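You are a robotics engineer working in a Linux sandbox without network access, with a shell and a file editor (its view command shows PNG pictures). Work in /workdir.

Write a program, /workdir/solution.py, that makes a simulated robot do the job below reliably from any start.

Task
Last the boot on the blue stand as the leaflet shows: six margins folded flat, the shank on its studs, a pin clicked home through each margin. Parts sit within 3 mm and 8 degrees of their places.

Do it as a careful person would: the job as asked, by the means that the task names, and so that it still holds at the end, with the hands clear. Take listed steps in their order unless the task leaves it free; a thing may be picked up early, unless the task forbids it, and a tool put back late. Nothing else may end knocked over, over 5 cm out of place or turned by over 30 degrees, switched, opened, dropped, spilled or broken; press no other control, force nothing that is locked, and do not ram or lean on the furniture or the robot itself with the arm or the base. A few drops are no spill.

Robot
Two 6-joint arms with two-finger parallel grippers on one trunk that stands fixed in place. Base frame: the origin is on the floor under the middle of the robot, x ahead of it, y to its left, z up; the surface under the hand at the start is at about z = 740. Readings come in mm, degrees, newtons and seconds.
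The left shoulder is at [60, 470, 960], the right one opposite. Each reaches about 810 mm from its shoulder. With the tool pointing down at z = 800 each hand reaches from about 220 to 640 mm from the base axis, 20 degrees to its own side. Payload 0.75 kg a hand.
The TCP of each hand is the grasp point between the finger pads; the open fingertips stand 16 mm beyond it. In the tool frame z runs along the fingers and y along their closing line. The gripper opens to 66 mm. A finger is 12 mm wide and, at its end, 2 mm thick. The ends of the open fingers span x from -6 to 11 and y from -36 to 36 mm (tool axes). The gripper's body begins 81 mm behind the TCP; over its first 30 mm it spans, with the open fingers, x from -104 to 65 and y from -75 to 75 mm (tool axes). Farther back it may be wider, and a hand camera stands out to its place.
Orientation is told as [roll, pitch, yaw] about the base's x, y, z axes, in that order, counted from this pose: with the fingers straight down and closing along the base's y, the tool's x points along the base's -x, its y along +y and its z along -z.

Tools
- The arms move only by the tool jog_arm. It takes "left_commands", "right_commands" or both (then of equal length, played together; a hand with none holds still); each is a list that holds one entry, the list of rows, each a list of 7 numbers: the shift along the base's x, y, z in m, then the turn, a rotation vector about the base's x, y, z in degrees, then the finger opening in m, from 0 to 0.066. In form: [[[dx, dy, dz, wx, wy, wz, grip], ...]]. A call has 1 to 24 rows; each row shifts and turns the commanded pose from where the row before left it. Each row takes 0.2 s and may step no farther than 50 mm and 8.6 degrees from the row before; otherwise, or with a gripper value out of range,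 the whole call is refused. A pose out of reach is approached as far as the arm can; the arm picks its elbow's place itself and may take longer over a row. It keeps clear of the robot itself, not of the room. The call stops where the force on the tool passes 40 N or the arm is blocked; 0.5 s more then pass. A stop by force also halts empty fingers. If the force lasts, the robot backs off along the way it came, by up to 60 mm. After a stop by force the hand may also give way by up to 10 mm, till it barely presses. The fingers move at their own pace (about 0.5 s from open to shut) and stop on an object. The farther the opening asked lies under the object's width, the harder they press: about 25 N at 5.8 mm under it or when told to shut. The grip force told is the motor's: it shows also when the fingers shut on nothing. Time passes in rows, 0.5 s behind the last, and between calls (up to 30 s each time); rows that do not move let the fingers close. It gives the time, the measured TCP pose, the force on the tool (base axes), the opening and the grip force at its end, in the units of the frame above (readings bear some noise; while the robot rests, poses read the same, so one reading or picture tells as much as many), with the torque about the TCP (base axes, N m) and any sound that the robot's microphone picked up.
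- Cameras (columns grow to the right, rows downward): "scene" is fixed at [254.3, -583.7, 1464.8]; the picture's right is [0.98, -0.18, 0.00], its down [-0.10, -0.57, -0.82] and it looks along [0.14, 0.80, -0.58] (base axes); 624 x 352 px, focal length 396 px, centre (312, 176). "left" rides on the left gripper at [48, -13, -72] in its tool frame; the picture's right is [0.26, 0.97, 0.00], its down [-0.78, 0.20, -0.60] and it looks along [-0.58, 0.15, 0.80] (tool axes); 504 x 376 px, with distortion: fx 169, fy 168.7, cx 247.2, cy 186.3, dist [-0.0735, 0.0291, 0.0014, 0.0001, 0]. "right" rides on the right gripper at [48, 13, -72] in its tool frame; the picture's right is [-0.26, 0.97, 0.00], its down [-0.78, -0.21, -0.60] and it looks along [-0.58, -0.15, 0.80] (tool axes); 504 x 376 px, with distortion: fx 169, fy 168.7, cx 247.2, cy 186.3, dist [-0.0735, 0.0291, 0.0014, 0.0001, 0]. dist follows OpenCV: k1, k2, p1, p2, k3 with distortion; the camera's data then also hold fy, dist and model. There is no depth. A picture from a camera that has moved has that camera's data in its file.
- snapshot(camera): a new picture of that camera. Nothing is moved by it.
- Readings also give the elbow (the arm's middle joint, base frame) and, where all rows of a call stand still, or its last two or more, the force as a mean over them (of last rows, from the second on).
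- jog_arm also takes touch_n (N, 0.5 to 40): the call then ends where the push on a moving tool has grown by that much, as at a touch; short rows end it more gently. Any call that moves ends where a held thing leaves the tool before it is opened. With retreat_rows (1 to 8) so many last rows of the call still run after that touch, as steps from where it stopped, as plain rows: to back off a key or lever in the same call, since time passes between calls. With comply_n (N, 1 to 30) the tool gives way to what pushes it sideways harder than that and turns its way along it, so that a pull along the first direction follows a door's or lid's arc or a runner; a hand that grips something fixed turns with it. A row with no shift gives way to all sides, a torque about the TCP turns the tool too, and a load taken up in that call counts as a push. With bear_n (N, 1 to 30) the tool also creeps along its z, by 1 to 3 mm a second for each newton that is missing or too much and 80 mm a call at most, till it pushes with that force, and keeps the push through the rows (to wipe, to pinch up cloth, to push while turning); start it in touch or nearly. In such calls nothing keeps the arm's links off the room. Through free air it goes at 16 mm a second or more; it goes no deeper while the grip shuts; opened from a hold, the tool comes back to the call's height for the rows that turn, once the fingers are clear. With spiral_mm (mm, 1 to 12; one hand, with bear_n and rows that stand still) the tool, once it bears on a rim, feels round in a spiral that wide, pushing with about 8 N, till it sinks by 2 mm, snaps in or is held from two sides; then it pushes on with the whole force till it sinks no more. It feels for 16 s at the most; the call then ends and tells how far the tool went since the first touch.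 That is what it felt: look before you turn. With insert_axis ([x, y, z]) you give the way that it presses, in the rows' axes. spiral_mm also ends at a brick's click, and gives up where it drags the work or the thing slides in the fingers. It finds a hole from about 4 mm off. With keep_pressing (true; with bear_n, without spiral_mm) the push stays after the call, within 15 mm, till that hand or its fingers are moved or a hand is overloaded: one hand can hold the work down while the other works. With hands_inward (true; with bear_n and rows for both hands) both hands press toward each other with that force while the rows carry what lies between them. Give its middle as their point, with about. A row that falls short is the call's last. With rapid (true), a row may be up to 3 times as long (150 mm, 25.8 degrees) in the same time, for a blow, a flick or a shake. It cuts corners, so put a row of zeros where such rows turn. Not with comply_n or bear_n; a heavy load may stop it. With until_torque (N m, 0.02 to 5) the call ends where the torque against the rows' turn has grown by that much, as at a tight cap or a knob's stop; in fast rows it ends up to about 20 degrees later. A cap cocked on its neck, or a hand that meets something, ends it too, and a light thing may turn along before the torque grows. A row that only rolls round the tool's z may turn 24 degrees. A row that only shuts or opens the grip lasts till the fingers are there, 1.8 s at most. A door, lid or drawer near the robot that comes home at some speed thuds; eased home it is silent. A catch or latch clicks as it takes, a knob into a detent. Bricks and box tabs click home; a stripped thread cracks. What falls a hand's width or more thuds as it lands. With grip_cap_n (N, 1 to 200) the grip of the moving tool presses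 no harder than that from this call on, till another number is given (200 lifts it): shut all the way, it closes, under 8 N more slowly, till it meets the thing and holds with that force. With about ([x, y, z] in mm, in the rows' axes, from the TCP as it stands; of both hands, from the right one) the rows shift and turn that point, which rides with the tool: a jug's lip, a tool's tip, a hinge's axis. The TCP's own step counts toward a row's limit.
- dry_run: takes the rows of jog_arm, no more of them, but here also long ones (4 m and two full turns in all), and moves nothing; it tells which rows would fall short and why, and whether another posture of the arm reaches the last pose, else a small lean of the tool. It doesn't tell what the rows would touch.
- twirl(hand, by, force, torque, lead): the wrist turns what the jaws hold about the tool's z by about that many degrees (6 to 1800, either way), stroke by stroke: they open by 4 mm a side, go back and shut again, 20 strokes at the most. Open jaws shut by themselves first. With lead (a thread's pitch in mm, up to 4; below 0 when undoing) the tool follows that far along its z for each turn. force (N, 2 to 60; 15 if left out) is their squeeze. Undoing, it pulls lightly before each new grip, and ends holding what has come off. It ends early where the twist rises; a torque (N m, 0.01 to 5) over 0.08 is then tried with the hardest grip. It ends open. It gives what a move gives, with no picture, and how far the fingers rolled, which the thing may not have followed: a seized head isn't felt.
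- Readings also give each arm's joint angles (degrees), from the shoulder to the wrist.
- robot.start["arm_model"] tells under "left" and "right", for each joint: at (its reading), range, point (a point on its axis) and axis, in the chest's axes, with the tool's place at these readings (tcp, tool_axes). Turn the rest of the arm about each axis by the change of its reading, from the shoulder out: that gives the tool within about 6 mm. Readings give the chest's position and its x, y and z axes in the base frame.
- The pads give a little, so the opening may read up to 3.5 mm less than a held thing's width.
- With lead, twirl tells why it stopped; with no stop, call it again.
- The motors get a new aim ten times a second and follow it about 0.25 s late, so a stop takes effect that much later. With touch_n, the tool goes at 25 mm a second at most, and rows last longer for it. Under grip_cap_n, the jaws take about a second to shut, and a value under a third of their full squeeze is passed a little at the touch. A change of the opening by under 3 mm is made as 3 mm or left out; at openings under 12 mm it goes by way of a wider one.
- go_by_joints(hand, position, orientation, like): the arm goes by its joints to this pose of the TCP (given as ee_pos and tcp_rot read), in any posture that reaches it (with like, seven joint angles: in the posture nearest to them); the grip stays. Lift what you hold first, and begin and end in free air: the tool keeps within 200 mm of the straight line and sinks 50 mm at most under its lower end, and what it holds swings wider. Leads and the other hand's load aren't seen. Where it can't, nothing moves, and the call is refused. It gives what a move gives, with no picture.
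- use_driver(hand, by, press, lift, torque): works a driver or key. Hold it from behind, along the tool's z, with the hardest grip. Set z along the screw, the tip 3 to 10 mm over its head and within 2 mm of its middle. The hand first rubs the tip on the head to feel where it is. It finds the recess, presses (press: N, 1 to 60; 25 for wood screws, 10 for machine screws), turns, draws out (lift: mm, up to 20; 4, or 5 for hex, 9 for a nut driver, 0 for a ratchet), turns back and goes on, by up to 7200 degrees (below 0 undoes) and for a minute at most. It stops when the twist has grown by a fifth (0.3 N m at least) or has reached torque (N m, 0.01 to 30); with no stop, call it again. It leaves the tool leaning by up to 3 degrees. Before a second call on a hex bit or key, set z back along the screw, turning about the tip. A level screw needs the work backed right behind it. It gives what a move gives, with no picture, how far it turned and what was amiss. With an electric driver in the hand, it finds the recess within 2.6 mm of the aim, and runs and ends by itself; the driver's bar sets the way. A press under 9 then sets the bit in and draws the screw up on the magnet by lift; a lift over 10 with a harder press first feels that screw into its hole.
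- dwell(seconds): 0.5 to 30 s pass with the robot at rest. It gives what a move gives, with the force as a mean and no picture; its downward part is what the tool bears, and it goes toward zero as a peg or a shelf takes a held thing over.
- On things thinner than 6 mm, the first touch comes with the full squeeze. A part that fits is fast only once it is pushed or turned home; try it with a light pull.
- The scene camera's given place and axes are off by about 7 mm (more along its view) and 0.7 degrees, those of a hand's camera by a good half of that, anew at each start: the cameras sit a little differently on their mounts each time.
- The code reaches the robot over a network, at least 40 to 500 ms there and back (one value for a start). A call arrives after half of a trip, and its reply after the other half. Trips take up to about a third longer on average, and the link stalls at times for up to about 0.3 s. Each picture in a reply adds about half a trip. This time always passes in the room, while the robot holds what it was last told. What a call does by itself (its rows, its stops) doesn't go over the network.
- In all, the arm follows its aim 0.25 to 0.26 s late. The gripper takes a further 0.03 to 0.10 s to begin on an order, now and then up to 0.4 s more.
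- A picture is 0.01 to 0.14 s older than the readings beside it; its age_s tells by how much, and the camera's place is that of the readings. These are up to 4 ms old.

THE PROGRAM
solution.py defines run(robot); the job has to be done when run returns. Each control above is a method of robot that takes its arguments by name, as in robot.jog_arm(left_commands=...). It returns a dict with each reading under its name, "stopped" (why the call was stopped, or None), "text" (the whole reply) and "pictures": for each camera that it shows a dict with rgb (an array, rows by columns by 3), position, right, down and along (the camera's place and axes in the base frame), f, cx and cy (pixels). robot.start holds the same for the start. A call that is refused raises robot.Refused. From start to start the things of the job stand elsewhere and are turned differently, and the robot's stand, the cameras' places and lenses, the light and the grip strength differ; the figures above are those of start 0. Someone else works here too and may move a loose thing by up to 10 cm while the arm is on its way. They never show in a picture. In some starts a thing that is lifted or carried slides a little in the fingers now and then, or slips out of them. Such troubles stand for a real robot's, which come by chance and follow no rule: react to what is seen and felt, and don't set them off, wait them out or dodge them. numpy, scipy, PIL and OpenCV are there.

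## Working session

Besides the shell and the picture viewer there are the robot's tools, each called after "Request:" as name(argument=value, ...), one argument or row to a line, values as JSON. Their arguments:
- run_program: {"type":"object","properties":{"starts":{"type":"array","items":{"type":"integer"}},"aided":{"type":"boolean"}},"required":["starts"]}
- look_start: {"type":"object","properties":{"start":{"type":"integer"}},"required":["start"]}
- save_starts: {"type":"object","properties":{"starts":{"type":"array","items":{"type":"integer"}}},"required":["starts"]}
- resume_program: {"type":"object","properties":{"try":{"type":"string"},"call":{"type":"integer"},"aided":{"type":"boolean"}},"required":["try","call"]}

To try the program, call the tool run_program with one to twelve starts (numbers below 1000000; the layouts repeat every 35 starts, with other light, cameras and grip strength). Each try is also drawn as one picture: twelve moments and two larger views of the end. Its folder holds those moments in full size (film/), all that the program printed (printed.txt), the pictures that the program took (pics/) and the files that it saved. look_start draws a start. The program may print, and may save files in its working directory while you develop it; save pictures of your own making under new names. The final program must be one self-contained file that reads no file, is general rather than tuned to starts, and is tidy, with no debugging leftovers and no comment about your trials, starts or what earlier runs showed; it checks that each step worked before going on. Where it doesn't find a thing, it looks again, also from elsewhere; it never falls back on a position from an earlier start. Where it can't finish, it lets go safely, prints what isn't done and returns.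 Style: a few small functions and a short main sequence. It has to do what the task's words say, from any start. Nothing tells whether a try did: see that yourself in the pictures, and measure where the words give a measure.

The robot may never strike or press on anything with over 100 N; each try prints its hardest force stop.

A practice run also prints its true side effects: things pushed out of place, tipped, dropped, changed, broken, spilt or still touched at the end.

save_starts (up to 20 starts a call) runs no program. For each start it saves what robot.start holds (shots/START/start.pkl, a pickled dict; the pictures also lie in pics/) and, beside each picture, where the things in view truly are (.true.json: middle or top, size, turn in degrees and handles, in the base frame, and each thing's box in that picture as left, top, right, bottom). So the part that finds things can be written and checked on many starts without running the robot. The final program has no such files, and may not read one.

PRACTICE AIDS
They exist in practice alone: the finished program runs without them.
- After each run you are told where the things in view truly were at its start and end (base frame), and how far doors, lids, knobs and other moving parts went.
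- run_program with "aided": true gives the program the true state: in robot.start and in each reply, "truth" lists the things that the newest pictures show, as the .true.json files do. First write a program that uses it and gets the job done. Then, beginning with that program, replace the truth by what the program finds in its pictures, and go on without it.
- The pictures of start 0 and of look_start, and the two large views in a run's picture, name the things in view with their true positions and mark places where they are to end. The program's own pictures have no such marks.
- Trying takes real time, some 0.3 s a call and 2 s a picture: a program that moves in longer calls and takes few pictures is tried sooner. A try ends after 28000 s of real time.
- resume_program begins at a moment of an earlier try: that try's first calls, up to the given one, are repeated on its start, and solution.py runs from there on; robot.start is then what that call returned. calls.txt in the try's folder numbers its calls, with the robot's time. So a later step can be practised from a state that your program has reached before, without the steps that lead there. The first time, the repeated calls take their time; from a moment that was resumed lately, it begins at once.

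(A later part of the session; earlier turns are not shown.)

Request:
run_program(
  starts=[83,79,88,90,92,93,94,96,100,101,103,104],
  aided=true,
)

```text
start 83: the program ran to its end; ended at 1101 s after 542 calls; force stops 0; side effects: none; picture: runs/030_start83/film.png
truly, at the start (base frame, mm): steel shank middle [443.0, 30.0, 762.0], turned -90.0 degrees; red lasting pin middle [265.0, 95.0, 746.0], turned 114.0 degrees; red lasting pin middle [281.0, 214.0, 746.0], turned 103.0 degrees; red lasting pin middle [302.0, 140.0, 746.0], turned -18.0 degrees; red lasting pin middle [363.0, -125.0, 746.0], turned 73.0 degrees; red lasting pin middle [487.0, -93.0, 746.0], turned 105.0 degrees; red lasting pin middle [536.0, 67.0, 746.0], turned 6.0 degrees; near waist margin middle [380.0, 274.0, 926.0], turned to 75.9 degrees (shut 0.0, open 80.0); near heel margin middle [384.0, 327.0, 926.0], turned to 77.1 degrees (shut 0.0, open 80.0); near ball margin middle [374.0, 221.0, 926.0], turned to 77.9 degrees (shut 0.0, open 80.0); far waist margin middle [446.0, 274.0, 926.0], turned to 74.1 degrees (shut 0.0, open 80.0); far heel margin middle [442.0, 327.0, 926.0], turned to 74.5 degrees (shut 0.0, open 80.0); far ball margin middle [450.0, 221.0, 926.0], turned to 76.6 degrees (shut 0.0, open 80.0); pin block middle [398.0, 30.0, 750.0], turned -90.0 degrees; orange heel lift middle [410.0, -220.0, 744.0], turned -88.0 degrees; brown heel lift middle [319.0, -310.0, 744.0], turned -100.0 degrees
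truly, at the end (base frame, mm): steel shank middle [413.0, 294.0, 919.0], turned 90.0 degrees; red lasting pin middle [440.0, 221.0, 923.0], turned 98.0 degrees; red lasting pin middle [437.0, 274.0, 923.0], turned 100.0 degrees; red lasting pin middle [433.0, 327.0, 924.0], turned 83.0 degrees; red lasting pin middle [384.0, 221.0, 923.0], turned 99.0 degrees; red lasting pin middle [389.0, 274.0, 923.0], turned 99.0 degrees; red lasting pin middle [393.0, 327.0, 923.0], turned 90.0 degrees; near heel margin middle [391.0, 327.0, 917.0], turned to -0.0 degrees (shut 0.0, open 80.0); far heel margin middle [436.0, 327.0, 917.0], turned to -0.0 degrees (shut 0.0, open 80.0); near waist margin middle [387.0, 273.0, 917.0], turned to -0.0 degrees (shut 0.0, open 80.0); far waist margin middle [439.0, 273.0, 917.0], turned to -0.0 degrees (shut 0.0, open 80.0); near ball margin middle [382.0, 221.0, 917.0], turned to -0.0 degrees (shut 0.0, open 80.0); press bar middle [288.0, -495.0, 746.0], turned -90.0 degrees; far ball margin middle [443.0, 221.0, 917.0], turned to -0.0 degrees (shut 0.0, open 80.0); brown heel lift middle [319.0, -310.0, 744.0], turned -100.0 degrees; orange flannel middle [355.0, 659.0, 759.0], its own corners [[269.0, 655.0, 741.0], [362.0, 591.0, 742.0], [458.0, 658.0, 742.0], [292.0, 747.0, 745.0]], 30% lying open
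truly, parts that move: near waist margin turns from 0 (shut) to 80 (open) degrees: 75.9 at the start, -0 to 75.9 on the way, -0 at the end; near heel margin turns from 0 (shut) to 80 (open) degrees: 77.1 at the start, -0 to 77.1 on the way, -0 at the end; near ball margin turns from 0 (shut) to 80 (open) degrees: 77.9 at the start, -0 to 77.9 on the way, -0 at the end; far waist margin turns from 0 (shut) to 80 (open) degrees: 74.1 at the start, -0 to 74.1 on the way, -0 at the end; far heel margin turns from 0 (shut) to 80 (open) degrees: 74.5 at the start, -0 to 74.5 on the way, -0 at the end; far ball margin turns from 0 (shut) to 80 (open) degrees: 76.6 at the start, -0 to 76.6 on the way, -0 at the end
   touch left [740.1, 740.0]
[509 1038s] take left h-176 t-35 w10.5 held [ 4.  -0.  12.4] a36 TRUE [536.0, 67.0, 746.0] y6.0 t90
[512 1047s] spot_pin v69 by [ 0.5  0.  -0. ] at [401.1 322.3 957.8] TRUE [395.0, 324.0, 958.0] y90.0 t2
[526 1068s] TEXT ['heard: snap']
[527 1069s] pin_sinks True h-89 t54 from [0.4 0. ] to [-0.2  0.9] 6:8.6 9:7.2 12:5.5 15:5.0 18:4.1 21:3.8 24:-0.0 21:-0.1
[536 1088s] final [[24.6, -0.9, 11.7], [21.2, 52.7, 12.8], [-20.2, 52.9, 12.7], [-24.0, -0.2, 11.9], [27.5, -53.5, 11.9], [-28.9, -54.7, 11.8]]
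[542 1101s] DONE
[542 1101s] END real 696 s, cpu 31 s, 73 pictures

start 79: the program ran to its end; ended at 1318 s after 573 calls; force stops 0; side effects: none; picture: runs/030_start79/film.png
truly, at the start (base frame, mm): steel shank middle [456.0, 33.0, 762.0], turned -90.0 degrees; red lasting pin middle [312.0, 140.0, 746.0], turned 80.0 degrees; red lasting pin middle [265.0, -36.0, 746.0], turned 165.0 degrees; red lasting pin middle [420.0, 64.0, 752.0], turned 162.0 degrees; red lasting pin middle [525.0, -29.0, 746.0], turned -36.0 degrees; red lasting pin middle [270.0, 52.0, 746.0], turned -163.0 degrees; red lasting pin middle [333.0, 264.0, 746.0], turned 89.0 degrees; near waist margin middle [380.0, 274.0, 926.0], turned to 75.9 degrees (shut 0.0, open 80.0); near heel margin middle [384.0, 327.0, 926.0], turned to 77.1 degrees (shut 0.0, open 80.0); near ball margin middle [374.0, 221.0, 926.0], turned to 77.9 degrees (shut 0.0, open 80.0); far heel margin middle [442.0, 327.0, 926.0], turned to 74.5 degrees (shut 0.0, open 80.0); far waist margin middle [446.0, 274.0, 926.0], turned to 74.1 degrees (shut 0.0, open 80.0); far ball margin middle [450.0, 221.0, 926.0], turned to 76.6 degrees (shut 0.0, open 80.0); pin block middle [411.0, 34.0, 750.0], turned -90.0 degrees; orange heel lift middle [410.0, -220.0, 744.0], turned -88.0 degrees; brown heel lift middle [319.0, -310.0, 744.0], turned -100.0 degrees
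truly, at the end (base frame, mm): steel shank middle [413.0, 293.0, 919.0], turned 90.0 degrees; red lasting pin middle [433.0, 327.0, 923.0], turned 88.0 degrees; red lasting pin middle [440.0, 222.0, 923.0], turned 78.0 degrees; red lasting pin middle [389.0, 274.0, 923.0], turned 30.0 degrees; red lasting pin middle [393.0, 327.0, 923.0], turned 62.0 degrees; red lasting pin middle [437.0, 274.0, 923.0], turned 90.0 degrees; red lasting pin middle [384.0, 221.0, 923.0], turned 103.0 degrees; near heel margin middle [391.0, 327.0, 917.0], turned to -0.0 degrees (shut 0.0, open 80.0); far heel margin middle [435.0, 327.0, 917.0], turned to -0.0 degrees (shut 0.0, open 80.0); near waist margin middle [387.0, 273.0, 917.0], turned to -0.0 degrees (shut 0.0, open 80.0); far waist margin middle [439.0, 273.0, 917.0], turned to -0.0 degrees (shut 0.0, open 80.0); near ball margin middle [382.0, 221.0, 917.0], turned to -0.0 degrees (shut 0.0, open 80.0); press bar middle [288.0, -495.0, 746.0], turned -90.0 degrees; far ball margin middle [443.0, 221.0, 917.0], turned to -0.0 degrees (shut 0.0, open 80.0); brown heel lift middle [319.0, -310.0, 744.0], turned -100.0 degrees; orange flannel middle [354.0, 660.0, 759.0], its own corners [[268.0, 655.0, 741.0], [362.0, 591.0, 742.0], [458.0, 658.0, 742.0], [291.0, 747.0, 745.0]], 30% lying open
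truly, parts that move: near waist margin turns from 0 (shut) to 80 (open) degrees: 75.9 at the start, -0 to 75.9 on the way, -0 at the end; near heel margin turns from 0 (shut) to 80 (open) degrees: 77.1 at the start, -0 to 77.1 on the way, -0 at the end; near ball margin turns from 0 (shut) to 80 (open) degrees: 77.9 at the start, -0 to 77.9 on the way, -0 at the end; far heel margin turns from 0 (shut) to 80 (open) degrees: 74.5 at the start, -0 to 74.5 on the way, -0 at the end; far waist margin turns from 0 (shut) to 80 (open) degrees: 74.1 at the start, -0 to 74.1 on the way, -0 at the end; far ball margin turns from 0 (shut) to 80 (open) degrees: 76.6 at the start, -0 to 76.6 on the way, -0 at the end
40 1251s]   touch left [740.1, 740.0]
[543 1256s] take left h-101 t-35 w10.7 held [ 5.3 -0.  13.4] a35 TRUE [298.0, 153.0, 746.0] y-10.0 t90
[546 1264s] spot_pin v88 by [ 0.2  0.2 -0. ] at [386.7 325.  955.8] TRUE [393.0, 325.0, 956.0] y61.0 t0
[557 1282s] TEXT ['heard: snap']
[558 1284s] pin_sinks True h-89 t55 from [-0.2  0.3] to [-0.1  0.6] 6:7.8 9:5.3 12:4.0 15:3.1 18:-0.7 18:-0.9
[567 1303s] final [[21.0, 53.3, 11.9], [24.3, -0.1, 12.1], [-23.7, -0.4, 12.0], [-27.9, -55.3, 10.5], [-19.6, 53.5, 12.2], [27.3, -53.0, 12.2]]
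[573 1317s] DONE
[573 1317s] END real 801 s, cpu 35 s, 92 pictures

start 88: the program ran to its end; ended at 1499 s after 811 calls; force stops 0; side effects: none; picture: runs/030_start88/film.png
truly, at the start (base frame, mm): steel shank middle [493.0, -70.0, 762.0], turned -90.0 degrees; red lasting pin middle [561.0, -187.0, 746.0], turned -151.0 degrees; red lasting pin middle [500.0, -169.0, 746.0], turned 62.0 degrees; red lasting pin middle [300.0, 41.0, 746.0], turned -180.0 degrees; red lasting pin middle [348.0, 60.0, 746.0], turned -13.0 degrees; red lasting pin middle [337.0, -53.0, 746.0], turned 63.0 degrees; near ball margin middle [424.0, 121.0, 926.0], turned to 77.9 degrees (shut 0.0, open 80.0); near waist margin middle [430.0, 174.0, 926.0], turned to 75.9 degrees (shut 0.0, open 80.0); near heel margin middle [434.0, 227.0, 926.0], turned to 77.1 degrees (shut 0.0, open 80.0); far ball margin middle [500.0, 121.0, 926.0], turned to 76.6 degrees (shut 0.0, open 80.0); far waist margin middle [496.0, 174.0, 926.0], turned to 74.1 degrees (shut 0.0, open 80.0); far heel margin middle [492.0, 227.0, 926.0], turned to 74.5 degrees (shut 0.0, open 80.0); pin block middle [448.0, -70.0, 750.0], turned -90.0 degrees; orange heel lift middle [460.0, -320.0, 744.0], turned -88.0 degrees
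truly, at the end (base frame, mm): steel shank middle [464.0, 193.0, 919.0], turned -90.0 degrees; red lasting pin middle [439.0, 174.0, 923.0], turned 126.0 degrees; red lasting pin middle [434.0, 121.0, 923.0], turned 77.0 degrees; red lasting pin middle [567.0, 80.0, 746.0], turned -76.0 degrees; red lasting pin middle [490.0, 121.0, 923.0], turned 102.0 degrees; red lasting pin middle [483.0, 227.0, 923.0], turned 75.0 degrees; red lasting pin middle [487.0, 174.0, 923.0], turned 102.0 degrees; brown heel lift middle [369.0, -410.0, 744.0], turned -100.0 degrees; near heel margin middle [441.0, 227.0, 917.0], turned to -0.0 degrees (shut 0.0, open 80.0); press bar middle [338.0, -595.0, 746.0], turned -90.0 degrees; far heel margin middle [485.0, 227.0, 917.0], turned to -0.0 degrees (shut 0.0, open 80.0); near waist margin middle [437.0, 173.0, 917.0], turned to -0.0 degrees (shut 0.0, open 80.0); orange heel lift middle [460.0, -320.0, 744.0], turned -88.0 degrees; far waist margin middle [489.0, 173.0, 917.0], turned to -0.0 degrees (shut 0.0, open 80.0); cream heel lift middle [550.0, -410.0, 744.0], turned -100.0 degrees; near ball margin middle [432.0, 121.0, 917.0], turned to -0.0 degrees (shut 0.0, open 80.0)
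truly, parts that move: near ball margin turns from 0 (shut) to 80 (open) degrees: 77.9 at the start, -0 to 77.9 on the way, -0 at the end; near waist margin turns from 0 (shut) to 80 (open) degrees: 75.9 at the start, -0 to 75.9 on the way, -0 at the end; near heel margin turns from 0 (shut) to 80 (open) degrees: 77.1 at the start, -0 to 77.1 on the way, -0 at the end; far ball margin turns from 0 (shut) to 80 (open) degrees: 76.6 at the start, -0 to 76.6 on the way, -0 at the end; far waist margin turns from 0 (shut) to 80 (open) degrees: 74.1 at the start, -0 to 74.1 on the way, -0 at the end; far heel margin turns from 0 (shut) to 80 (open) degrees: 74.5 at the start, -0 to 74.5 on the way, -0 at the end
p on the pin
[800 1474s] survey v178 shank [499.  -69.9 762. ] y-93 e0 pins [[573.0, 86.0, 747.0]]
[800 1474s] cheapest cost 13.4 (the right camera gets no view)
[802 1476s] cheapest cost 17.6 (the right camera gets no view)
[805 1486s] locate_pin v180 [572.7  84.6 748. ] y-80 e0 shaft [0.01, 0.02, 0.14, 0.19] TRUE [567.0, 80.0, 746.0] y-76.0 t90
[805 1486s]   TROUBLE in cheapest no hand gets a grip on the pin
set_pin, attempt 8: no hand gets a grip on the pin
Stopped, as no hand gets a grip on the pin. Not done: 1 pins.
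[811 1499s] NOT DONE
[811 1499s] END real 924 s, cpu 45 s, 181 pictures

start 90: the program ran to its end; ended at 1303 s after 603 calls; force stops 0; side effects: none; picture: runs/030_start90/film.png
truly, at the start (base frame, mm): steel shank middle [493.0, -70.0, 762.0], turned -90.0 degrees; red lasting pin middle [311.0, -219.0, 746.0], turned -108.0 degrees; red lasting pin middle [546.0, -3.0, 746.0], turned 87.0 degrees; red lasting pin middle [330.0, -36.0, 746.0], turned -3.0 degrees; red lasting pin middle [343.0, 11.0, 746.0], turned -79.0 degrees; red lasting pin middle [471.0, -198.0, 746.0], turned 80.0 degrees; red lasting pin middle [300.0, -151.0, 746.0], turned -41.0 degrees; near ball margin middle [424.0, 121.0, 926.0], turned to 77.9 degrees (shut 0.0, open 80.0); near waist margin middle [430.0, 174.0, 926.0], turned to 75.9 degrees (shut 0.0, open 80.0); near heel margin middle [434.0, 227.0, 926.0], turned to 77.1 degrees (shut 0.0, open 80.0); far ball margin middle [500.0, 121.0, 926.0], turned to 76.6 degrees (shut 0.0, open 80.0); far waist margin middle [496.0, 174.0, 926.0], turned to 74.1 degrees (shut 0.0, open 80.0); far heel margin middle [492.0, 227.0, 926.0], turned to 74.5 degrees (shut 0.0, open 80.0); pin block middle [448.0, -70.0, 750.0], turned -90.0 degrees; orange heel lift middle [460.0, -320.0, 744.0], turned -88.0 degrees
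truly, at the end (base frame, mm): steel shank middle [463.0, 194.0, 919.0], turned -90.0 degrees; red lasting pin middle [487.0, 174.0, 923.0], turned 82.0 degrees; red lasting pin middle [443.0, 227.0, 923.0], turned 91.0 degrees; red lasting pin middle [483.0, 227.0, 923.0], turned 103.0 degrees; red lasting pin middle [434.0, 121.0, 923.0], turned 91.0 degrees; red lasting pin middle [439.0, 174.0, 923.0], turned 125.0 degrees; red lasting pin middle [490.0, 121.0, 923.0], turned 80.0 degrees; near heel margin middle [441.0, 227.0, 917.0], turned to -0.0 degrees (shut 0.0, open 80.0); orange flannel middle [404.0, 559.0, 759.0], its own corners [[318.0, 555.0, 741.0], [412.0, 491.0, 742.0], [508.0, 558.0, 742.0], [342.0, 647.0, 745.0]], 30% lying open; far heel margin middle [485.0, 227.0, 917.0], turned to -0.0 degrees (shut 0.0, open 80.0); brown heel lift middle [369.0, -410.0, 744.0], turned -100.0 degrees; near waist margin middle [437.0, 173.0, 917.0], turned to -0.0 degrees (shut 0.0, open 80.0); press bar middle [338.0, -595.0, 746.0], turned -90.0 degrees; far waist margin middle [489.0, 173.0, 917.0], turned to -0.0 degrees (shut 0.0, open 80.0); near ball margin middle [432.0, 121.0, 917.0], turned to -0.0 degrees (shut 0.0, open 80.0); orange heel lift middle [460.0, -320.0, 744.0], turned -88.0 degrees
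truly, parts that move: near ball margin turns from 0 (shut) to 80 (open) degrees: 77.9 at the start, -0 to 77.9 on the way, -0 at the end; near waist margin turns from 0 (shut) to 80 (open) degrees: 75.9 at the start, -0 to 75.9 on the way, -0 at the end; near heel margin turns from 0 (shut) to 80 (open) degrees: 77.1 at the start, -0 to 77.1 on the way, -0 at the end; far ball margin turns from 0 (shut) to 80 (open) degrees: 76.6 at the start, -0 to 76.6 on the way, -0 at the end; far waist margin turns from 0 (shut) to 80 (open) degrees: 74.1 at the start, -0 to 74.1 on the way, -0 at the end; far heel margin turns from 0 (shut) to 80 (open) degrees: 74.5 at the start, -0 to 74.5 on the way, -0 at the end
39s]   touch left [740.7, 740.7]
[571 1244s] take left h-127 t-35 w10.7 held [ 3.6 -0.  12.2] a35 TRUE [349.0, 118.0, 746.0] y-49.0 t90
[574 1251s] spot_pin v77 by [-0.7  0.5 -0. ] at [451.1 227.2 955. ] TRUE [445.0, 227.0, 955.0] y91.0 t1
[588 1272s] TEXT ['heard: snap']
[589 1274s] pin_sinks True h-89 t55 from [1.9 0.2] to [-0.2  0.3] 6:8.0 9:5.3 12:4.6 15:4.1 18:2.1 21:-0.3 21:-0.3
[598 1291s] final [[24.3, -0.3, 12.5], [-23.9, -0.4, 12.7], [20.8, 52.9, 12.3], [-20.0, 52.7, 13.7], [-28.6, -54.6, 11.4], [27.5, -53.9, 12.2]]
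[603 1302s] DONE
[603 1302s] END real 793 s, cpu 34 s, 81 pictures

start 92: the program ran to its end; ended at 1109 s after 575 calls; force stops 0; side effects: none; picture: runs/030_start92/film.png
truly, at the start (base frame, mm): steel shank middle [443.0, -20.0, 762.0], turned -90.0 degrees; red lasting pin middle [328.0, 175.0, 746.0], turned 153.0 degrees; red lasting pin middle [534.0, -42.0, 746.0], turned -12.0 degrees; red lasting pin middle [330.0, -134.0, 746.0], turned 121.0 degrees; red lasting pin middle [273.0, -54.0, 746.0], turned -108.0 degrees; red lasting pin middle [534.0, 82.0, 746.0], turned -105.0 degrees; near waist margin middle [380.0, 224.0, 926.0], turned to 75.9 degrees (shut 0.0, open 80.0); near heel margin middle [384.0, 277.0, 926.0], turned to 77.1 degrees (shut 0.0, open 80.0); near ball margin middle [374.0, 171.0, 926.0], turned to 77.9 degrees (shut 0.0, open 80.0); far heel margin middle [442.0, 277.0, 926.0], turned to 74.5 degrees (shut 0.0, open 80.0); far waist margin middle [446.0, 224.0, 926.0], turned to 74.1 degrees (shut 0.0, open 80.0); far ball margin middle [450.0, 171.0, 926.0], turned to 76.6 degrees (shut 0.0, open 80.0); pin block middle [398.0, -20.0, 750.0], turned -90.0 degrees; orange heel lift middle [410.0, -270.0, 744.0], turned -88.0 degrees; brown heel lift middle [319.0, -360.0, 744.0], turned -100.0 degrees; black top piece middle [498.0, -270.0, 744.0], turned -98.0 degrees
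truly, at the end (base frame, mm): steel shank middle [413.0, 244.0, 919.0], turned 91.0 degrees; red lasting pin middle [384.0, 172.0, 923.0], turned 121.0 degrees; red lasting pin middle [433.0, 277.0, 923.0], turned 80.0 degrees; red lasting pin middle [389.0, 224.0, 923.0], turned -57.0 degrees; red lasting pin middle [437.0, 224.0, 923.0], turned 110.0 degrees; red lasting pin middle [440.0, 171.0, 923.0], turned 84.0 degrees; red lasting pin middle [393.0, 277.0, 923.0], turned 87.0 degrees; near heel margin middle [391.0, 277.0, 917.0], turned to -0.0 degrees (shut 0.0, open 80.0); far heel margin middle [435.0, 277.0, 917.0], turned to -0.0 degrees (shut 0.0, open 80.0); near waist margin middle [387.0, 223.0, 917.0], turned to -0.0 degrees (shut 0.0, open 80.0); far waist margin middle [439.0, 223.0, 917.0], turned to -0.0 degrees (shut 0.0, open 80.0); orange flannel middle [354.0, 610.0, 759.0], its own corners [[268.0, 605.0, 741.0], [362.0, 541.0, 742.0], [458.0, 608.0, 742.0], [291.0, 697.0, 745.0]], 30% lying open; near ball margin middle [382.0, 171.0, 917.0], turned to -0.0 degrees (shut 0.0, open 80.0); press bar middle [288.0, -545.0, 746.0], turned -90.0 degrees; brown heel lift middle [319.0, -360.0, 744.0], turned -100.0 degrees; far ball margin middle [443.0, 171.0, 917.0], turned to -0.0 degrees (shut 0.0, open 80.0)
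truly, parts that move: near waist margin turns from 0 (shut) to 80 (open) degrees: 75.9 at the start, -0 to 75.9 on the way, -0 at the end; near heel margin turns from 0 (shut) to 80 (open) degrees: 77.1 at the start, -0 to 77.1 on the way, -0 at the end; near ball margin turns from 0 (shut) to 80 (open) degrees: 77.9 at the start, -0 to 77.9 on the way, -0 at the end; far heel margin turns from 0 (shut) to 80 (open) degrees: 74.5 at the start, -0 to 74.5 on the way, -0 at the end; far waist margin turns from 0 (shut) to 80 (open) degrees: 74.1 at the start, -0 to 74.1 on the way, -0 at the end; far ball margin turns from 0 (shut) to 80 (open) degrees: 76.6 at the start, -0 to 76.6 on the way, -0 at the end
y [-0.   0.5  0. ] 
[544 1054s]   touch left [740.4]
[547 1059s] take left h87 t-35 w10.6 held [ 4.1 -0.  12.4] a35 TRUE [534.0, 82.0, 746.0] y-105.0 t90
[550 1070s] spot_pin v87 by [-1.  0. -0.] at [391.4 275.8 958.6] TRUE [393.0, 276.0, 958.0] y89.0 t1
[560 1083s] TEXT ['heard: snap']
[561 1084s] pin_sinks True h-90 t55 from [-1.2 -0.2] to [0.1 1.5] 6:8.1 9:8.0 12:4.1 15:-1.6 15:-2.4
[570 1100s] final [[23.9, 0.1, 12.6], [20.3, 53.5, 12.7], [-24.0, -0.4, 12.9], [-20.0, 53.3, 13.5], [27.0, -53.3, 12.9], [-29.4, -53.4, 11.9]]
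[575 1109s] DONE
[575 1109s] END real 709 s, cpu 36 s, 91 pictures

start 93: the program ran to its end; ended at 2074 s after 1158 calls; force stops 2, the hardest at 40 N; side effects: lasting pin1 on the floor; picture: runs/030_start93/film.png
truly, at the start (base frame, mm): steel shank middle [543.0, -20.0, 762.0], turned -90.0 degrees; red lasting pin middle [387.0, 13.0, 746.0], turned 1.0 degrees; red lasting pin middle [522.0, -109.0, 746.0], turned 15.0 degrees; red lasting pin middle [392.0, 126.0, 746.0], turned 16.0 degrees; red lasting pin middle [344.0, -113.0, 746.0], turned 21.0 degrees; red lasting pin middle [505.0, 9.0, 752.0], turned -174.0 degrees; red lasting pin middle [411.0, -110.0, 746.0], turned -161.0 degrees; near ball margin middle [474.0, 171.0, 926.0], turned to 77.9 degrees (shut 0.0, open 80.0); near waist margin middle [480.0, 224.0, 926.0], turned to 75.9 degrees (shut 0.0, open 80.0); near heel margin middle [484.0, 277.0, 926.0], turned to 77.1 degrees (shut 0.0, open 80.0); far ball margin middle [550.0, 171.0, 926.0], turned to 76.6 degrees (shut 0.0, open 80.0); far waist margin middle [546.0, 224.0, 926.0], turned to 74.1 degrees (shut 0.0, open 80.0); far heel margin middle [542.0, 277.0, 926.0], turned to 74.5 degrees (shut 0.0, open 80.0); pin block middle [498.0, -20.0, 750.0], turned -90.0 degrees
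truly, at the end (base frame, mm): steel shank middle [513.0, 243.0, 919.0], turned 90.0 degrees; red lasting pin middle [537.0, 224.0, 923.0], turned 84.0 degrees; red lasting pin middle [533.0, 277.0, 923.0], turned 81.0 degrees; red lasting pin middle [540.0, 171.0, 923.0], turned -35.0 degrees; red lasting pin middle [489.0, 224.0, 923.0], turned -168.0 degrees; red lasting pin middle [483.0, 171.0, 923.0], turned 86.0 degrees; press bar middle [388.0, -545.0, 746.0], turned -90.0 degrees; far heel margin middle [535.0, 277.0, 917.0], turned to -0.0 degrees (shut 0.0, open 80.0); near waist margin middle [487.0, 223.0, 917.0], turned to -0.0 degrees (shut 0.0, open 80.0); brown heel lift middle [419.0, -360.0, 744.0], turned -100.0 degrees; far waist margin middle [539.0, 223.0, 917.0], turned to -0.0 degrees (shut 0.0, open 80.0); near ball margin middle [482.0, 171.0, 917.0], turned to -0.0 degrees (shut 0.0, open 80.0); far ball margin middle [543.0, 171.0, 917.0], turned to -0.0 degrees (shut 0.0, open 80.0); orange heel lift middle [420.0, -730.0, 744.0], turned -83.0 degrees; orange heel lift middle [510.0, -270.0, 744.0], turned -88.0 degrees
truly, parts that move: near ball margin turns from 0 (shut) to 80 (open) degrees: 77.9 at the start, -0 to 77.9 on the way, -0 at the end; near waist margin turns from 0 (shut) to 80 (open) degrees: 75.9 at the start, -0 to 75.9 on the way, -0 at the end; near heel margin turns from 0 (shut) to 80 (open) degrees: 77.1 at the start, -0 to 77.1 on the way, -0 at the end; far ball margin turns from 0 (shut) to 80 (open) degrees: 76.6 at the start, -0 to 76.6 on the way, -0 at the end; far waist margin turns from 0 (shut) to 80 (open) degrees: 74.1 at the start, -0 to 74.1 on the way, -0 at the end; far heel margin turns from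 0 (shut) to 80 (open) degrees: 74.5 at the start, -0 to 74.5 on the way, -0 at the end
set_pin, attempt 6: no more pins are to be seen
[1109 1978s] cheapest cost 14.5 (the left camera gets no view)
[1121 1999s] survey v193 shank [394.5 303.9 742. ] y-81 e0 pins []
[1121 1999s]   TROUBLE in set_pin no more pins are to be seen
set_pin, attempt 7: no more pins are to be seen
[1153 2062s] survey v206 shank [394.5 303.9 742. ] y-81 e0 pins []
[1153 2062s]   TROUBLE in set_pin no more pins are to be seen
set_pin, attempt 8: no more pins are to be seen
Stopped, as no more pins are to be seen. Not done: 1 pins.
[1158 2074s] NOT DONE
[1158 2074s] END real 1245 s, cpu 54 s, 207 pictures

start 94: the program ran to its end; ended at 1597 s after 748 calls; force stops 0; side effects: none; picture: runs/030_start94/film.png
truly, at the start (base frame, mm): steel shank middle [493.0, -70.0, 762.0], turned -90.0 degrees; red lasting pin middle [376.0, 90.0, 746.0], turned 14.0 degrees; red lasting pin middle [525.0, -78.0, 751.0], turned -30.0 degrees; red lasting pin middle [555.0, -149.0, 746.0], turned -50.0 degrees; red lasting pin middle [421.0, -202.0, 746.0], turned -106.0 degrees; red lasting pin middle [328.0, -112.0, 746.0], turned 100.0 degrees; near ball margin middle [424.0, 121.0, 926.0], turned to 77.9 degrees (shut 0.0, open 80.0); near waist margin middle [430.0, 174.0, 926.0], turned to 75.9 degrees (shut 0.0, open 80.0); near heel margin middle [434.0, 227.0, 926.0], turned to 77.1 degrees (shut 0.0, open 80.0); far waist margin middle [496.0, 174.0, 926.0], turned to 74.1 degrees (shut 0.0, open 80.0); far ball margin middle [500.0, 121.0, 926.0], turned to 76.6 degrees (shut 0.0, open 80.0); far heel margin middle [492.0, 227.0, 926.0], turned to 74.5 degrees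 (shut 0.0, open 80.0); pin block middle [448.0, -70.0, 750.0], turned -90.0 degrees; orange heel lift middle [460.0, -320.0, 744.0], turned -88.0 degrees; brown heel lift middle [369.0, -410.0, 744.0], turned -100.0 degrees; black top piece middle [548.0, -320.0, 744.0], turned -98.0 degrees
truly, at the end (base frame, mm): steel shank middle [464.0, 194.0, 919.0], turned -90.0 degrees; red lasting pin middle [443.0, 227.0, 923.0], turned 102.0 degrees; red lasting pin middle [487.0, 175.0, 923.0], turned 99.0 degrees; red lasting pin middle [434.0, 121.0, 923.0], turned 99.0 degrees; red lasting pin middle [439.0, 174.0, 923.0], turned 54.0 degrees; red lasting pin middle [483.0, 227.0, 923.0], turned 91.0 degrees; red lasting pin middle [490.0, 121.0, 923.0], turned 88.0 degrees; near heel margin middle [441.0, 227.0, 917.0], turned to -0.0 degrees (shut 0.0, open 80.0); far heel margin middle [485.0, 227.0, 917.0], turned to -0.0 degrees (shut 0.0, open 80.0); near waist margin middle [437.0, 173.0, 917.0], turned to -0.0 degrees (shut 0.0, open 80.0); brown heel lift middle [369.0, -410.0, 744.0], turned -100.0 degrees; press bar middle [338.0, -595.0, 746.0], turned -90.0 degrees; far waist margin middle [489.0, 173.0, 917.0], turned to -0.0 degrees (shut 0.0, open 80.0); near ball margin middle [432.0, 121.0, 917.0], turned to -0.0 degrees (shut 0.0, open 80.0); orange heel lift middle [460.0, -320.0, 744.0], turned -88.0 degrees; far ball margin middle [493.0, 121.0, 917.0], turned to -0.0 degrees (shut 0.0, open 80.0)
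truly, parts that move: near ball margin turns from 0 (shut) to 80 (open) degrees: 77.9 at the start, -0 to 77.9 on the way, -0 at the end; near waist margin turns from 0 (shut) to 80 (open) degrees: 75.9 at the start, -0 to 75.9 on the way, -0 at the end; near heel margin turns from 0 (shut) to 80 (open) degrees: 77.1 at the start, -0 to 77.1 on the way, -0 at the end; far waist margin turns from 0 (shut) to 80 (open) degrees: 74.1 at the start, -0 to 74.1 on the way, -0 at the end; far ball margin turns from 0 (shut) to 80 (open) degrees: 76.6 at the start, -0 to 76.6 on the way, -0 at the end; far heel margin turns from 0 (shut) to 80 (open) degrees: 74.5 at the start, -0 to 74.5 on the way, -0 at the end
] 
[718 1538s]   touch left [740.2, 740.2]
[721 1542s] take left h95 t-35 w10.6 held [ 1.7  0.  10.9] a35 TRUE [344.0, 119.0, 746.0] y5.0 t90
[724 1554s] spot_pin v115 by [0.3 0.7 0. ] at [435.3 227.8 953.4] TRUE [444.0, 226.0, 953.0] y101.0 t1
[733 1567s] TEXT ['heard: snap']
[734 1569s] pin_sinks True h-90 t54 from [ 0.8 -0.6] to [-0.3  0.3] 6:7.4 9:4.8 12:3.7 15:2.9 18:-0.8 18:-0.9
[743 1585s] final [[20.3, 52.2, 12.4], [23.8, 0.0, 12.2], [-24.1, -0.2, 12.5], [-20.4, 52.3, 13.6], [-28.7, -54.4, 10.2], [26.6, -52.7, 12.7]]
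[748 1596s] DONE
[748 1596s] END real 979 s, cpu 54 s, 119 pictures

start 96: the program ran to its end; ended at 900 s after 477 calls; force stops 0; side effects: none; picture: runs/030_start96/film.png
truly, at the start (base frame, mm): steel shank middle [512.0, 93.0, 762.0], turned -93.0 degrees; red lasting pin middle [286.0, 134.0, 746.0], turned 28.0 degrees; red lasting pin middle [343.0, 233.0, 746.0], turned -5.0 degrees; red lasting pin middle [347.0, 90.0, 746.0], turned 37.0 degrees; red lasting pin middle [495.0, -51.0, 746.0], turned -59.0 degrees; red lasting pin middle [561.0, -65.0, 746.0], turned -78.0 degrees; red lasting pin middle [412.0, 3.0, 746.0], turned -34.0 degrees; near ball margin middle [424.0, 271.0, 926.0], turned to 77.9 degrees (shut 0.0, open 80.0); near waist margin middle [430.0, 324.0, 926.0], turned to 75.9 degrees (shut 0.0, open 80.0); far ball margin middle [500.0, 271.0, 926.0], turned to 76.6 degrees (shut 0.0, open 80.0); near heel margin middle [434.0, 377.0, 926.0], turned to 77.1 degrees (shut 0.0, open 80.0); far waist margin middle [496.0, 324.0, 926.0], turned to 74.1 degrees (shut 0.0, open 80.0); far heel margin middle [492.0, 377.0, 926.0], turned to 74.5 degrees (shut 0.0, open 80.0); pin block middle [467.0, 95.0, 750.0], turned -93.0 degrees; orange heel lift middle [460.0, -170.0, 744.0], turned -88.0 degrees; brown heel lift middle [369.0, -260.0, 744.0], turned -100.0 degrees
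truly, at the end (base frame, mm): steel shank middle [463.0, 344.0, 919.0], turned 89.0 degrees; red lasting pin middle [491.0, 271.0, 923.0], turned 84.0 degrees; red lasting pin middle [487.0, 324.0, 923.0], turned 101.0 degrees; red lasting pin middle [483.0, 377.0, 923.0], turned 102.0 degrees; red lasting pin middle [439.0, 324.0, 923.0], turned 107.0 degrees; red lasting pin middle [443.0, 377.0, 923.0], turned 83.0 degrees; red lasting pin middle [434.0, 271.0, 923.0], turned 76.0 degrees; near heel margin middle [441.0, 377.0, 917.0], turned to -0.0 degrees (shut 0.0, open 80.0); near waist margin middle [437.0, 323.0, 917.0], turned to -0.0 degrees (shut 0.0, open 80.0); far heel margin middle [486.0, 377.0, 917.0], turned to -0.0 degrees (shut 0.0, open 80.0); near ball margin middle [432.0, 271.0, 917.0], turned to -0.0 degrees (shut 0.0, open 80.0); far waist margin middle [489.0, 323.0, 917.0], turned to -0.0 degrees (shut 0.0, open 80.0); far ball margin middle [493.0, 271.0, 917.0], turned to -0.0 degrees (shut 0.0, open 80.0); press bar middle [338.0, -445.0, 746.0], turned -90.0 degrees; orange heel lift middle [369.0, -630.0, 744.0], turned -83.0 degrees; orange flannel middle [405.0, 709.0, 759.0], its own corners [[319.0, 705.0, 741.0], [412.0, 641.0, 742.0], [508.0, 708.0, 742.0], [342.0, 797.0, 745.0]], 30% lying open
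truly, parts that move: near ball margin turns from 0 (shut) to 80 (open) degrees: 77.9 at the start, -0 to 77.9 on the way, -0 at the end; near waist margin turns from 0 (shut) to 80 (open) degrees: 75.9 at the start, -0 to 75.9 on the way, -0 at the end; far ball margin turns from 0 (shut) to 80 (open) degrees: 76.6 at the start, -0 to 76.6 on the way, -0 at the end; near heel margin turns from 0 (shut) to 80 (open) degrees: 77.1 at the start, -0 to 77.1 on the way, -0 at the end; far waist margin turns from 0 (shut) to 80 (open) degrees: 74.1 at the start, -0 to 74.1 on the way, -0 at the end; far heel margin turns from 0 (shut) to 80 (open) degrees: 74.5 at the start, -0 to 74.5 on the way, -0 at the end
-0.3 -0.2  0. ] 
[448 844s]   touch left [741.5, 741.5]
[451 849s] take left h79 t-35 w10.7 held [ 2.1  0.  11.3] a35 TRUE [415.0, -18.0, 746.0] y169.0 t90
[455 862s] spot_pin v68 by [ 0.7 -0.   0. ] at [445.7 377.  956.2] TRUE [443.0, 373.0, 956.0] y83.0 t1
[462 872s] TEXT ['heard: snap']
[463 873s] pin_sinks True h-90 t54 from [ 0.3 -0.1] to [0.1 0. ] 6:5.9 9:4.0 12:1.6 15:-0.6 15:-0.6
[472 890s] final [[23.4, -0.1, 14.5], [20.7, 52.5, 12.0], [-23.8, -0.7, 12.6], [27.2, -53.4, 12.4], [-29.2, -54.2, 12.5], [-19.7, 52.7, 12.8]]
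[477 900s] DONE
[477 900s] END real 587 s, cpu 29 s, 72 pictures

start 100: the program ran to its end; ended at 1139 s after 646 calls; force stops 0; side effects: none; picture: runs/030_start100/film.png
truly, at the start (base frame, mm): steel shank middle [493.0, -70.0, 762.0], turned -90.0 degrees; red lasting pin middle [543.0, -98.0, 746.0], turned -132.0 degrees; red lasting pin middle [447.0, -198.0, 746.0], turned 66.0 degrees; red lasting pin middle [338.0, 31.0, 746.0], turned -106.0 degrees; red lasting pin middle [405.0, 49.0, 746.0], turned 173.0 degrees; red lasting pin middle [334.0, -195.0, 746.0], turned -138.0 degrees; red lasting pin middle [301.0, -46.0, 746.0], turned -18.0 degrees; near ball margin middle [424.0, 121.0, 926.0], turned to 77.9 degrees (shut 0.0, open 80.0); near waist margin middle [430.0, 174.0, 926.0], turned to 75.9 degrees (shut 0.0, open 80.0); near heel margin middle [434.0, 227.0, 926.0], turned to 77.1 degrees (shut 0.0, open 80.0); far ball margin middle [500.0, 121.0, 926.0], turned to 76.6 degrees (shut 0.0, open 80.0); far waist margin middle [496.0, 174.0, 926.0], turned to 74.1 degrees (shut 0.0, open 80.0); far heel margin middle [492.0, 227.0, 926.0], turned to 74.5 degrees (shut 0.0, open 80.0); pin block middle [448.0, -70.0, 750.0], turned -90.0 degrees; orange heel lift middle [460.0, -320.0, 744.0], turned -88.0 degrees; brown heel lift middle [369.0, -410.0, 744.0], turned -100.0 degrees
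truly, at the end (base frame, mm): steel shank middle [464.0, 193.0, 919.0], turned -90.0 degrees; red lasting pin middle [443.0, 227.0, 923.0], turned 36.0 degrees; red lasting pin middle [439.0, 174.0, 923.0], turned 127.0 degrees; red lasting pin middle [483.0, 227.0, 923.0], turned 91.0 degrees; red lasting pin middle [434.0, 121.0, 923.0], turned -56.0 degrees; red lasting pin middle [487.0, 174.0, 923.0], turned 123.0 degrees; red lasting pin middle [490.0, 121.0, 923.0], turned 83.0 degrees; near heel margin middle [441.0, 227.0, 917.0], turned to -0.0 degrees (shut 0.0, open 80.0); far heel margin middle [485.0, 227.0, 917.0], turned to -0.0 degrees (shut 0.0, open 80.0); brown heel lift middle [369.0, -410.0, 744.0], turned -100.0 degrees; near waist margin middle [437.0, 173.0, 917.0], turned to -0.0 degrees (shut 0.0, open 80.0); press bar middle [338.0, -595.0, 746.0], turned -90.0 degrees; far waist margin middle [489.0, 173.0, 917.0], turned to -0.0 degrees (shut 0.0, open 80.0); near ball margin middle [432.0, 121.0, 917.0], turned to -0.0 degrees (shut 0.0, open 80.0); orange heel lift middle [460.0, -320.0, 744.0], turned -88.0 degrees; far ball margin middle [493.0, 121.0, 917.0], turned to -0.0 degrees (shut 0.0, open 80.0)
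truly, parts that move: near ball margin turns from 0 (shut) to 80 (open) degrees: 77.9 at the start, -0 to 77.9 on the way, -0 at the end; near waist margin turns from 0 (shut) to 80 (open) degrees: 75.9 at the start, -0 to 75.9 on the way, -0 at the end; near heel margin turns from 0 (shut) to 80 (open) degrees: 77.1 at the start, -0 to 77.1 on the way, -0 at the end; far ball margin turns from 0 (shut) to 80 (open) degrees: 76.6 at the start, -0 to 76.6 on the way, -0 at the end; far waist margin turns from 0 (shut) to 80 (open) degrees: 74.1 at the start, -0 to 74.1 on the way, -0 at the end; far heel margin turns from 0 (shut) to 80 (open) degrees: 74.5 at the start, -0 to 74.5 on the way, -0 at the end
 v94 by [0. 0. 0.] 
[613 1091s]   touch left [741.9, 741.8]
[616 1095s] take left h-140 t-35 w10.5 held [ 5.3 -0.  13.7] a35 TRUE [356.0, 85.0, 746.0] y-50.0 t90
[619 1102s] spot_pin v95 by [0.7 0.2 0. ] at [446.6 225.  954.3] TRUE [443.0, 223.0, 955.0] y36.0 t2
[631 1114s] TEXT ['heard: snap']
[632 1115s] pin_sinks True h-89 t55 from [0.4 0.9] to [0.2 1. ] 6:5.7 9:3.6 12:-0.4 12:-0.5
[641 1130s] final [[20.8, 52.7, 11.9], [-23.8, -0.2, 13.1], [23.7, -0.1, 12.8], [-20.1, 53.1, 14.0], [-28.8, -54.6, 12.2], [27.2, -53.0, 12.2]]
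[646 1139s] DONE
[646 1139s] END real 726 s, cpu 36 s, 99 pictures

start 101: the program ran to its end; ended at 1132 s after 622 calls; force stops 0; side effects: none; picture: runs/030_start101/film.png
truly, at the start (base frame, mm): steel shank middle [445.0, -36.0, 762.0], turned -92.0 degrees; red lasting pin middle [303.0, -21.0, 746.0], turned -30.0 degrees; red lasting pin middle [330.0, 52.0, 746.0], turned 154.0 degrees; red lasting pin middle [516.0, -65.0, 746.0], turned 114.0 degrees; red lasting pin middle [516.0, 1.0, 746.0], turned 55.0 degrees; red lasting pin middle [285.0, 101.0, 746.0], turned 113.0 degrees; near ball margin middle [374.0, 171.0, 926.0], turned to 77.9 degrees (shut 0.0, open 80.0); near waist margin middle [380.0, 224.0, 926.0], turned to 75.9 degrees (shut 0.0, open 80.0); far ball margin middle [450.0, 171.0, 926.0], turned to 76.6 degrees (shut 0.0, open 80.0); near heel margin middle [384.0, 277.0, 926.0], turned to 77.1 degrees (shut 0.0, open 80.0); far waist margin middle [446.0, 224.0, 926.0], turned to 74.1 degrees (shut 0.0, open 80.0); far heel margin middle [442.0, 277.0, 926.0], turned to 74.5 degrees (shut 0.0, open 80.0); pin block middle [400.0, -35.0, 750.0], turned -92.0 degrees; orange heel lift middle [410.0, -270.0, 744.0], turned -88.0 degrees; brown heel lift middle [319.0, -360.0, 744.0], turned -100.0 degrees; black top piece middle [498.0, -270.0, 744.0], turned -98.0 degrees
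truly, at the end (base frame, mm): steel shank middle [413.0, 243.0, 919.0], turned 90.0 degrees; red lasting pin middle [437.0, 224.0, 923.0], turned 106.0 degrees; red lasting pin middle [384.0, 171.0, 923.0], turned 102.0 degrees; red lasting pin middle [433.0, 276.0, 923.0], turned 102.0 degrees; red lasting pin middle [389.0, 224.0, 923.0], turned 114.0 degrees; red lasting pin middle [393.0, 276.0, 923.0], turned 106.0 degrees; red lasting pin middle [440.0, 171.0, 923.0], turned 99.0 degrees; near heel margin middle [391.0, 277.0, 917.0], turned to -0.0 degrees (shut 0.0, open 80.0); far heel margin middle [435.0, 277.0, 917.0], turned to -0.0 degrees (shut 0.0, open 80.0); near waist margin middle [387.0, 223.0, 917.0], turned to -0.0 degrees (shut 0.0, open 80.0); far waist margin middle [439.0, 223.0, 917.0], turned to -0.0 degrees (shut 0.0, open 80.0); near ball margin middle [382.0, 171.0, 917.0], turned to -0.0 degrees (shut 0.0, open 80.0); press bar middle [288.0, -545.0, 746.0], turned -90.0 degrees; brown heel lift middle [319.0, -360.0, 744.0], turned -100.0 degrees; far ball margin middle [443.0, 171.0, 917.0], turned to -0.0 degrees (shut 0.0, open 80.0); orange heel lift middle [410.0, -270.0, 744.0], turned -88.0 degrees
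truly, parts that move: near ball margin turns from 0 (shut) to 80 (open) degrees: 77.9 at the start, -0 to 77.9 on the way, -0 at the end; near waist margin turns from 0 (shut) to 80 (open) degrees: 75.9 at the start, -0 to 75.9 on the way, -0 at the end; far ball margin turns from 0 (shut) to 80 (open) degrees: 76.6 at the start, -0 to 76.6 on the way, -0 at the end; near heel margin turns from 0 (shut) to 80 (open) degrees: 77.1 at the start, -0 to 77.1 on the way, -0 at the end; far waist margin turns from 0 (shut) to 80 (open) degrees: 74.1 at the start, -0 to 74.1 on the way, -0 at the end; far heel margin turns from 0 (shut) to 80 (open) degrees: 74.5 at the start, -0 to 74.5 on the way, -0 at the end
 0. ] 
[589 1082s]   touch left [741.1, 741.1]
[592 1086s] take left h-100 t-35 w10.5 held [ 4.   0.  12.5] a35 TRUE [298.0, 137.0, 746.0] y170.0 t90
[595 1093s] spot_pin v92 by [0. 0. 0.] at [400.3 275.9 954.1] TRUE [393.0, 275.0, 954.0] y104.0 t0
[607 1106s] TEXT ['heard: snap']
[608 1108s] pin_sinks True h-89 t55 from [0.4 0.4] to [-0.1  0.6] 6:8.0 9:5.4 12:4.4 15:3.9 18:0.3 18:-0.2
[617 1123s] final [[23.9, -0.4, 12.3], [-24.1, 0.2, 12.9], [-20.1, 52.4, 14.1], [20.5, 52.1, 12.7], [27.5, -53.2, 12.3], [-29.5, -54.2, 12.7]]
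[622 1132s] DONE
[622 1132s] END real 722 s, cpu 39 s, 96 pictures

start 103: the program ran to its end; ended at 1078 s after 614 calls; force stops 0; side effects: none; picture: runs/030_start103/film.png
truly, at the start (base frame, mm): steel shank middle [509.0, -44.0, 762.0], turned -92.0 degrees; red lasting pin middle [415.0, -202.0, 746.0], turned 70.0 degrees; red lasting pin middle [314.0, 11.0, 746.0], turned -17.0 degrees; red lasting pin middle [323.0, -156.0, 746.0], turned -141.0 degrees; red lasting pin middle [485.0, -174.0, 746.0], turned -39.0 degrees; red lasting pin middle [566.0, -137.0, 746.0], turned 68.0 degrees; near ball margin middle [424.0, 121.0, 926.0], turned to 77.9 degrees (shut 0.0, open 80.0); near waist margin middle [430.0, 174.0, 926.0], turned to 75.9 degrees (shut 0.0, open 80.0); near heel margin middle [434.0, 227.0, 926.0], turned to 77.1 degrees (shut 0.0, open 80.0); far ball margin middle [500.0, 121.0, 926.0], turned to 76.6 degrees (shut 0.0, open 80.0); far waist margin middle [496.0, 174.0, 926.0], turned to 74.1 degrees (shut 0.0, open 80.0); far heel margin middle [492.0, 227.0, 926.0], turned to 74.5 degrees (shut 0.0, open 80.0); pin block middle [464.0, -43.0, 750.0], turned -92.0 degrees; orange heel lift middle [460.0, -320.0, 744.0], turned -88.0 degrees
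truly, at the end (base frame, mm): steel shank middle [463.0, 194.0, 919.0], turned -90.0 degrees; red lasting pin middle [483.0, 226.0, 923.0], turned 127.0 degrees; red lasting pin middle [490.0, 121.0, 923.0], turned 103.0 degrees; red lasting pin middle [439.0, 174.0, 923.0], turned 89.0 degrees; red lasting pin middle [487.0, 174.0, 923.0], turned 101.0 degrees; red lasting pin middle [434.0, 121.0, 923.0], turned 106.0 degrees; red lasting pin middle [443.0, 227.0, 923.0], turned 118.0 degrees; near heel margin middle [441.0, 227.0, 917.0], turned to -0.0 degrees (shut 0.0, open 80.0); brown heel lift middle [369.0, -410.0, 744.0], turned -100.0 degrees; press bar middle [338.0, -595.0, 746.0], turned -90.0 degrees; far heel margin middle [485.0, 227.0, 917.0], turned to -0.0 degrees (shut 0.0, open 80.0); near waist margin middle [437.0, 173.0, 917.0], turned to -0.0 degrees (shut 0.0, open 80.0); orange heel lift middle [460.0, -320.0, 744.0], turned -88.0 degrees; far waist margin middle [489.0, 173.0, 917.0], turned to -0.0 degrees (shut 0.0, open 80.0); near ball margin middle [432.0, 121.0, 917.0], turned to -0.0 degrees (shut 0.0, open 80.0); cream heel lift middle [550.0, -411.0, 744.0], turned -100.0 degrees
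truly, parts that move: near ball margin turns from 0 (shut) to 80 (open) degrees: 77.9 at the start, -0 to 77.9 on the way, -0 at the end; near waist margin turns from 0 (shut) to 80 (open) degrees: 75.9 at the start, -0 to 75.9 on the way, -0 at the end; near heel margin turns from 0 (shut) to 80 (open) degrees: 77.1 at the start, -0 to 77.1 on the way, -0 at the end; far ball margin turns from 0 (shut) to 80 (open) degrees: 76.6 at the start, -0 to 76.6 on the way, -0 at the end; far waist margin turns from 0 (shut) to 80 (open) degrees: 74.1 at the start, -0 to 74.1 on the way, -0 at the end; far heel margin turns from 0 (shut) to 80 (open) degrees: 74.5 at the start, -0 to 74.5 on the way, -0 at the end
1029s]   touch left [741.6, 741.6]
[584 1033s] take left h-140 t-35 w10.3 held [ 4.9 -0.  12.9] a35 TRUE [354.0, 85.0, 746.0] y130.0 t90
[587 1040s] spot_pin v80 by [ 0.  -0.3  0. ] at [449.8 225.1 956.2] TRUE [442.0, 224.0, 956.0] y114.0 t0
[598 1052s] TEXT ['heard: snap']
[599 1053s] pin_sinks True h-89 t55 from [0.5 0. ] to [0.2 0.9] 6:7.3 9:3.4 12:1.2 15:0.8 18:0.5 21:-3.5 21:-4.6
[608 1068s] final [[24.3, -0.3, 12.3], [20.7, 52.0, 12.4], [-24.0, -0.4, 12.7], [-20.0, 52.8, 13.5], [27.4, -53.4, 11.9], [-28.6, -54.0, 11.8]]
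[614 1078s] DONE
[614 1078s] END real 703 s, cpu 36 s, 84 pictures

start 104: the program ran to its end; ended at 1479 s after 725 calls; force stops 0; side effects: none; picture: runs/030_start104/film.png
truly, at the start (base frame, mm): steel shank middle [443.0, -220.0, 762.0], turned -90.0 degrees; red lasting pin middle [320.0, -29.0, 746.0], turned -4.0 degrees; red lasting pin middle [337.0, -307.0, 746.0], turned -9.0 degrees; red lasting pin middle [274.0, -134.0, 746.0], turned -155.0 degrees; red lasting pin middle [340.0, -135.0, 746.0], turned 63.0 degrees; red lasting pin middle [551.0, -249.0, 746.0], turned 35.0 degrees; near waist margin middle [380.0, 24.0, 926.0], turned to 75.9 degrees (shut 0.0, open 80.0); near heel margin middle [384.0, 77.0, 926.0], turned to 77.1 degrees (shut 0.0, open 80.0); near ball margin middle [374.0, -29.0, 926.0], turned to 77.9 degrees (shut 0.0, open 80.0); far waist margin middle [446.0, 24.0, 926.0], turned to 74.1 degrees (shut 0.0, open 80.0); far heel margin middle [442.0, 77.0, 926.0], turned to 74.5 degrees (shut 0.0, open 80.0); far ball margin middle [450.0, -29.0, 926.0], turned to 76.6 degrees (shut 0.0, open 80.0); pin block middle [398.0, -220.0, 750.0], turned -90.0 degrees; orange heel lift middle [410.0, -470.0, 744.0], turned -88.0 degrees; black top piece middle [498.0, -470.0, 744.0], turned -98.0 degrees; brown heel lift middle [319.0, -560.0, 744.0], turned -100.0 degrees
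truly, at the end (base frame, mm): steel shank middle [413.0, 43.0, 919.0], turned -90.0 degrees; red lasting pin middle [437.0, 24.0, 923.0], turned 105.0 degrees; red lasting pin middle [393.0, 77.0, 923.0], turned 120.0 degrees; red lasting pin middle [433.0, 77.0, 923.0], turned 105.0 degrees; red lasting pin middle [440.0, -29.0, 923.0], turned 105.0 degrees; red lasting pin middle [384.0, -29.0, 923.0], turned 80.0 degrees; red lasting pin middle [389.0, 24.0, 923.0], turned 127.0 degrees; orange flannel middle [354.0, 409.0, 759.0], its own corners [[268.0, 405.0, 741.0], [362.0, 341.0, 742.0], [458.0, 408.0, 742.0], [292.0, 497.0, 745.0]], 30% lying open; brown heel lift middle [319.0, -560.0, 744.0], turned -100.0 degrees; orange heel lift middle [410.0, -470.0, 744.0], turned -88.0 degrees; black top piece middle [498.0, -470.0, 744.0], turned -98.0 degrees; cream heel lift middle [500.0, -561.0, 744.0], turned -100.0 degrees; pin block middle [398.0, -220.0, 750.0], turned -90.0 degrees; near heel margin middle [391.0, 77.0, 917.0], turned to -0.0 degrees (shut 0.0, open 80.0); press bar middle [288.0, -745.0, 746.0], turned -90.0 degrees; far heel margin middle [435.0, 77.0, 917.0], turned to -0.0 degrees (shut 0.0, open 80.0)
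truly, parts that move: near waist margin turns from 0 (shut) to 80 (open) degrees: 75.9 at the start, -0 to 75.9 on the way, -0 at the end; near heel margin turns from 0 (shut) to 80 (open) degrees: 77.1 at the start, -0 to 77.1 on the way, -0 at the end; near ball margin turns from 0 (shut) to 80 (open) degrees: 77.9 at the start, -0 to 77.9 on the way, -0 at the end; far waist margin turns from 0 (shut) to 80 (open) degrees: 74.1 at the start, -0 to 74.1 on the way, -0 at the end; far heel margin turns from 0 (shut) to 80 (open) degrees: 74.5 at the start, -0 to 74.5 on the way, -0 at the end; far ball margin turns from 0 (shut) to 80 (open) degrees: 76.6 at the start, -0 to 76.6 on the way, -0 at the end
s] pin_sinks False h-89 t55 from [1.1 0.9] to [1.6 0.4] 6:7.9 9:7.9 12:8.0
[689 1423s] pin_sinks False h-89 t55 from [-2.  -0.6] to [-1.1  0.6] 6:8.8 9:8.0 12:8.1
[699 1434s] pin_sinks False h-90 t55 from [ 1. -4.] to [ 1.1 -4. ] 6:10.6
[710 1449s] TEXT ['heard: snap']
[711 1450s] pin_sinks True h-90 t54 from [-0.3 -1.3] to [ 0.1 -0.3] 6:8.3 9:5.2 12:4.7 15:4.1 18:3.5 21:-0.4 21:-0.4
[720 1467s] final [[20.2, 52.8, 12.0], [24.0, -0.2, 11.9], [-20.3, 52.6, 12.7], [-23.6, -0.4, 12.4], [-28.9, -54.0, 12.1], [27.0, -52.9, 11.9]]
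[725 1479s] DONE
[725 1479s] END real 902 s, cpu 43 s, 113 pictures
```

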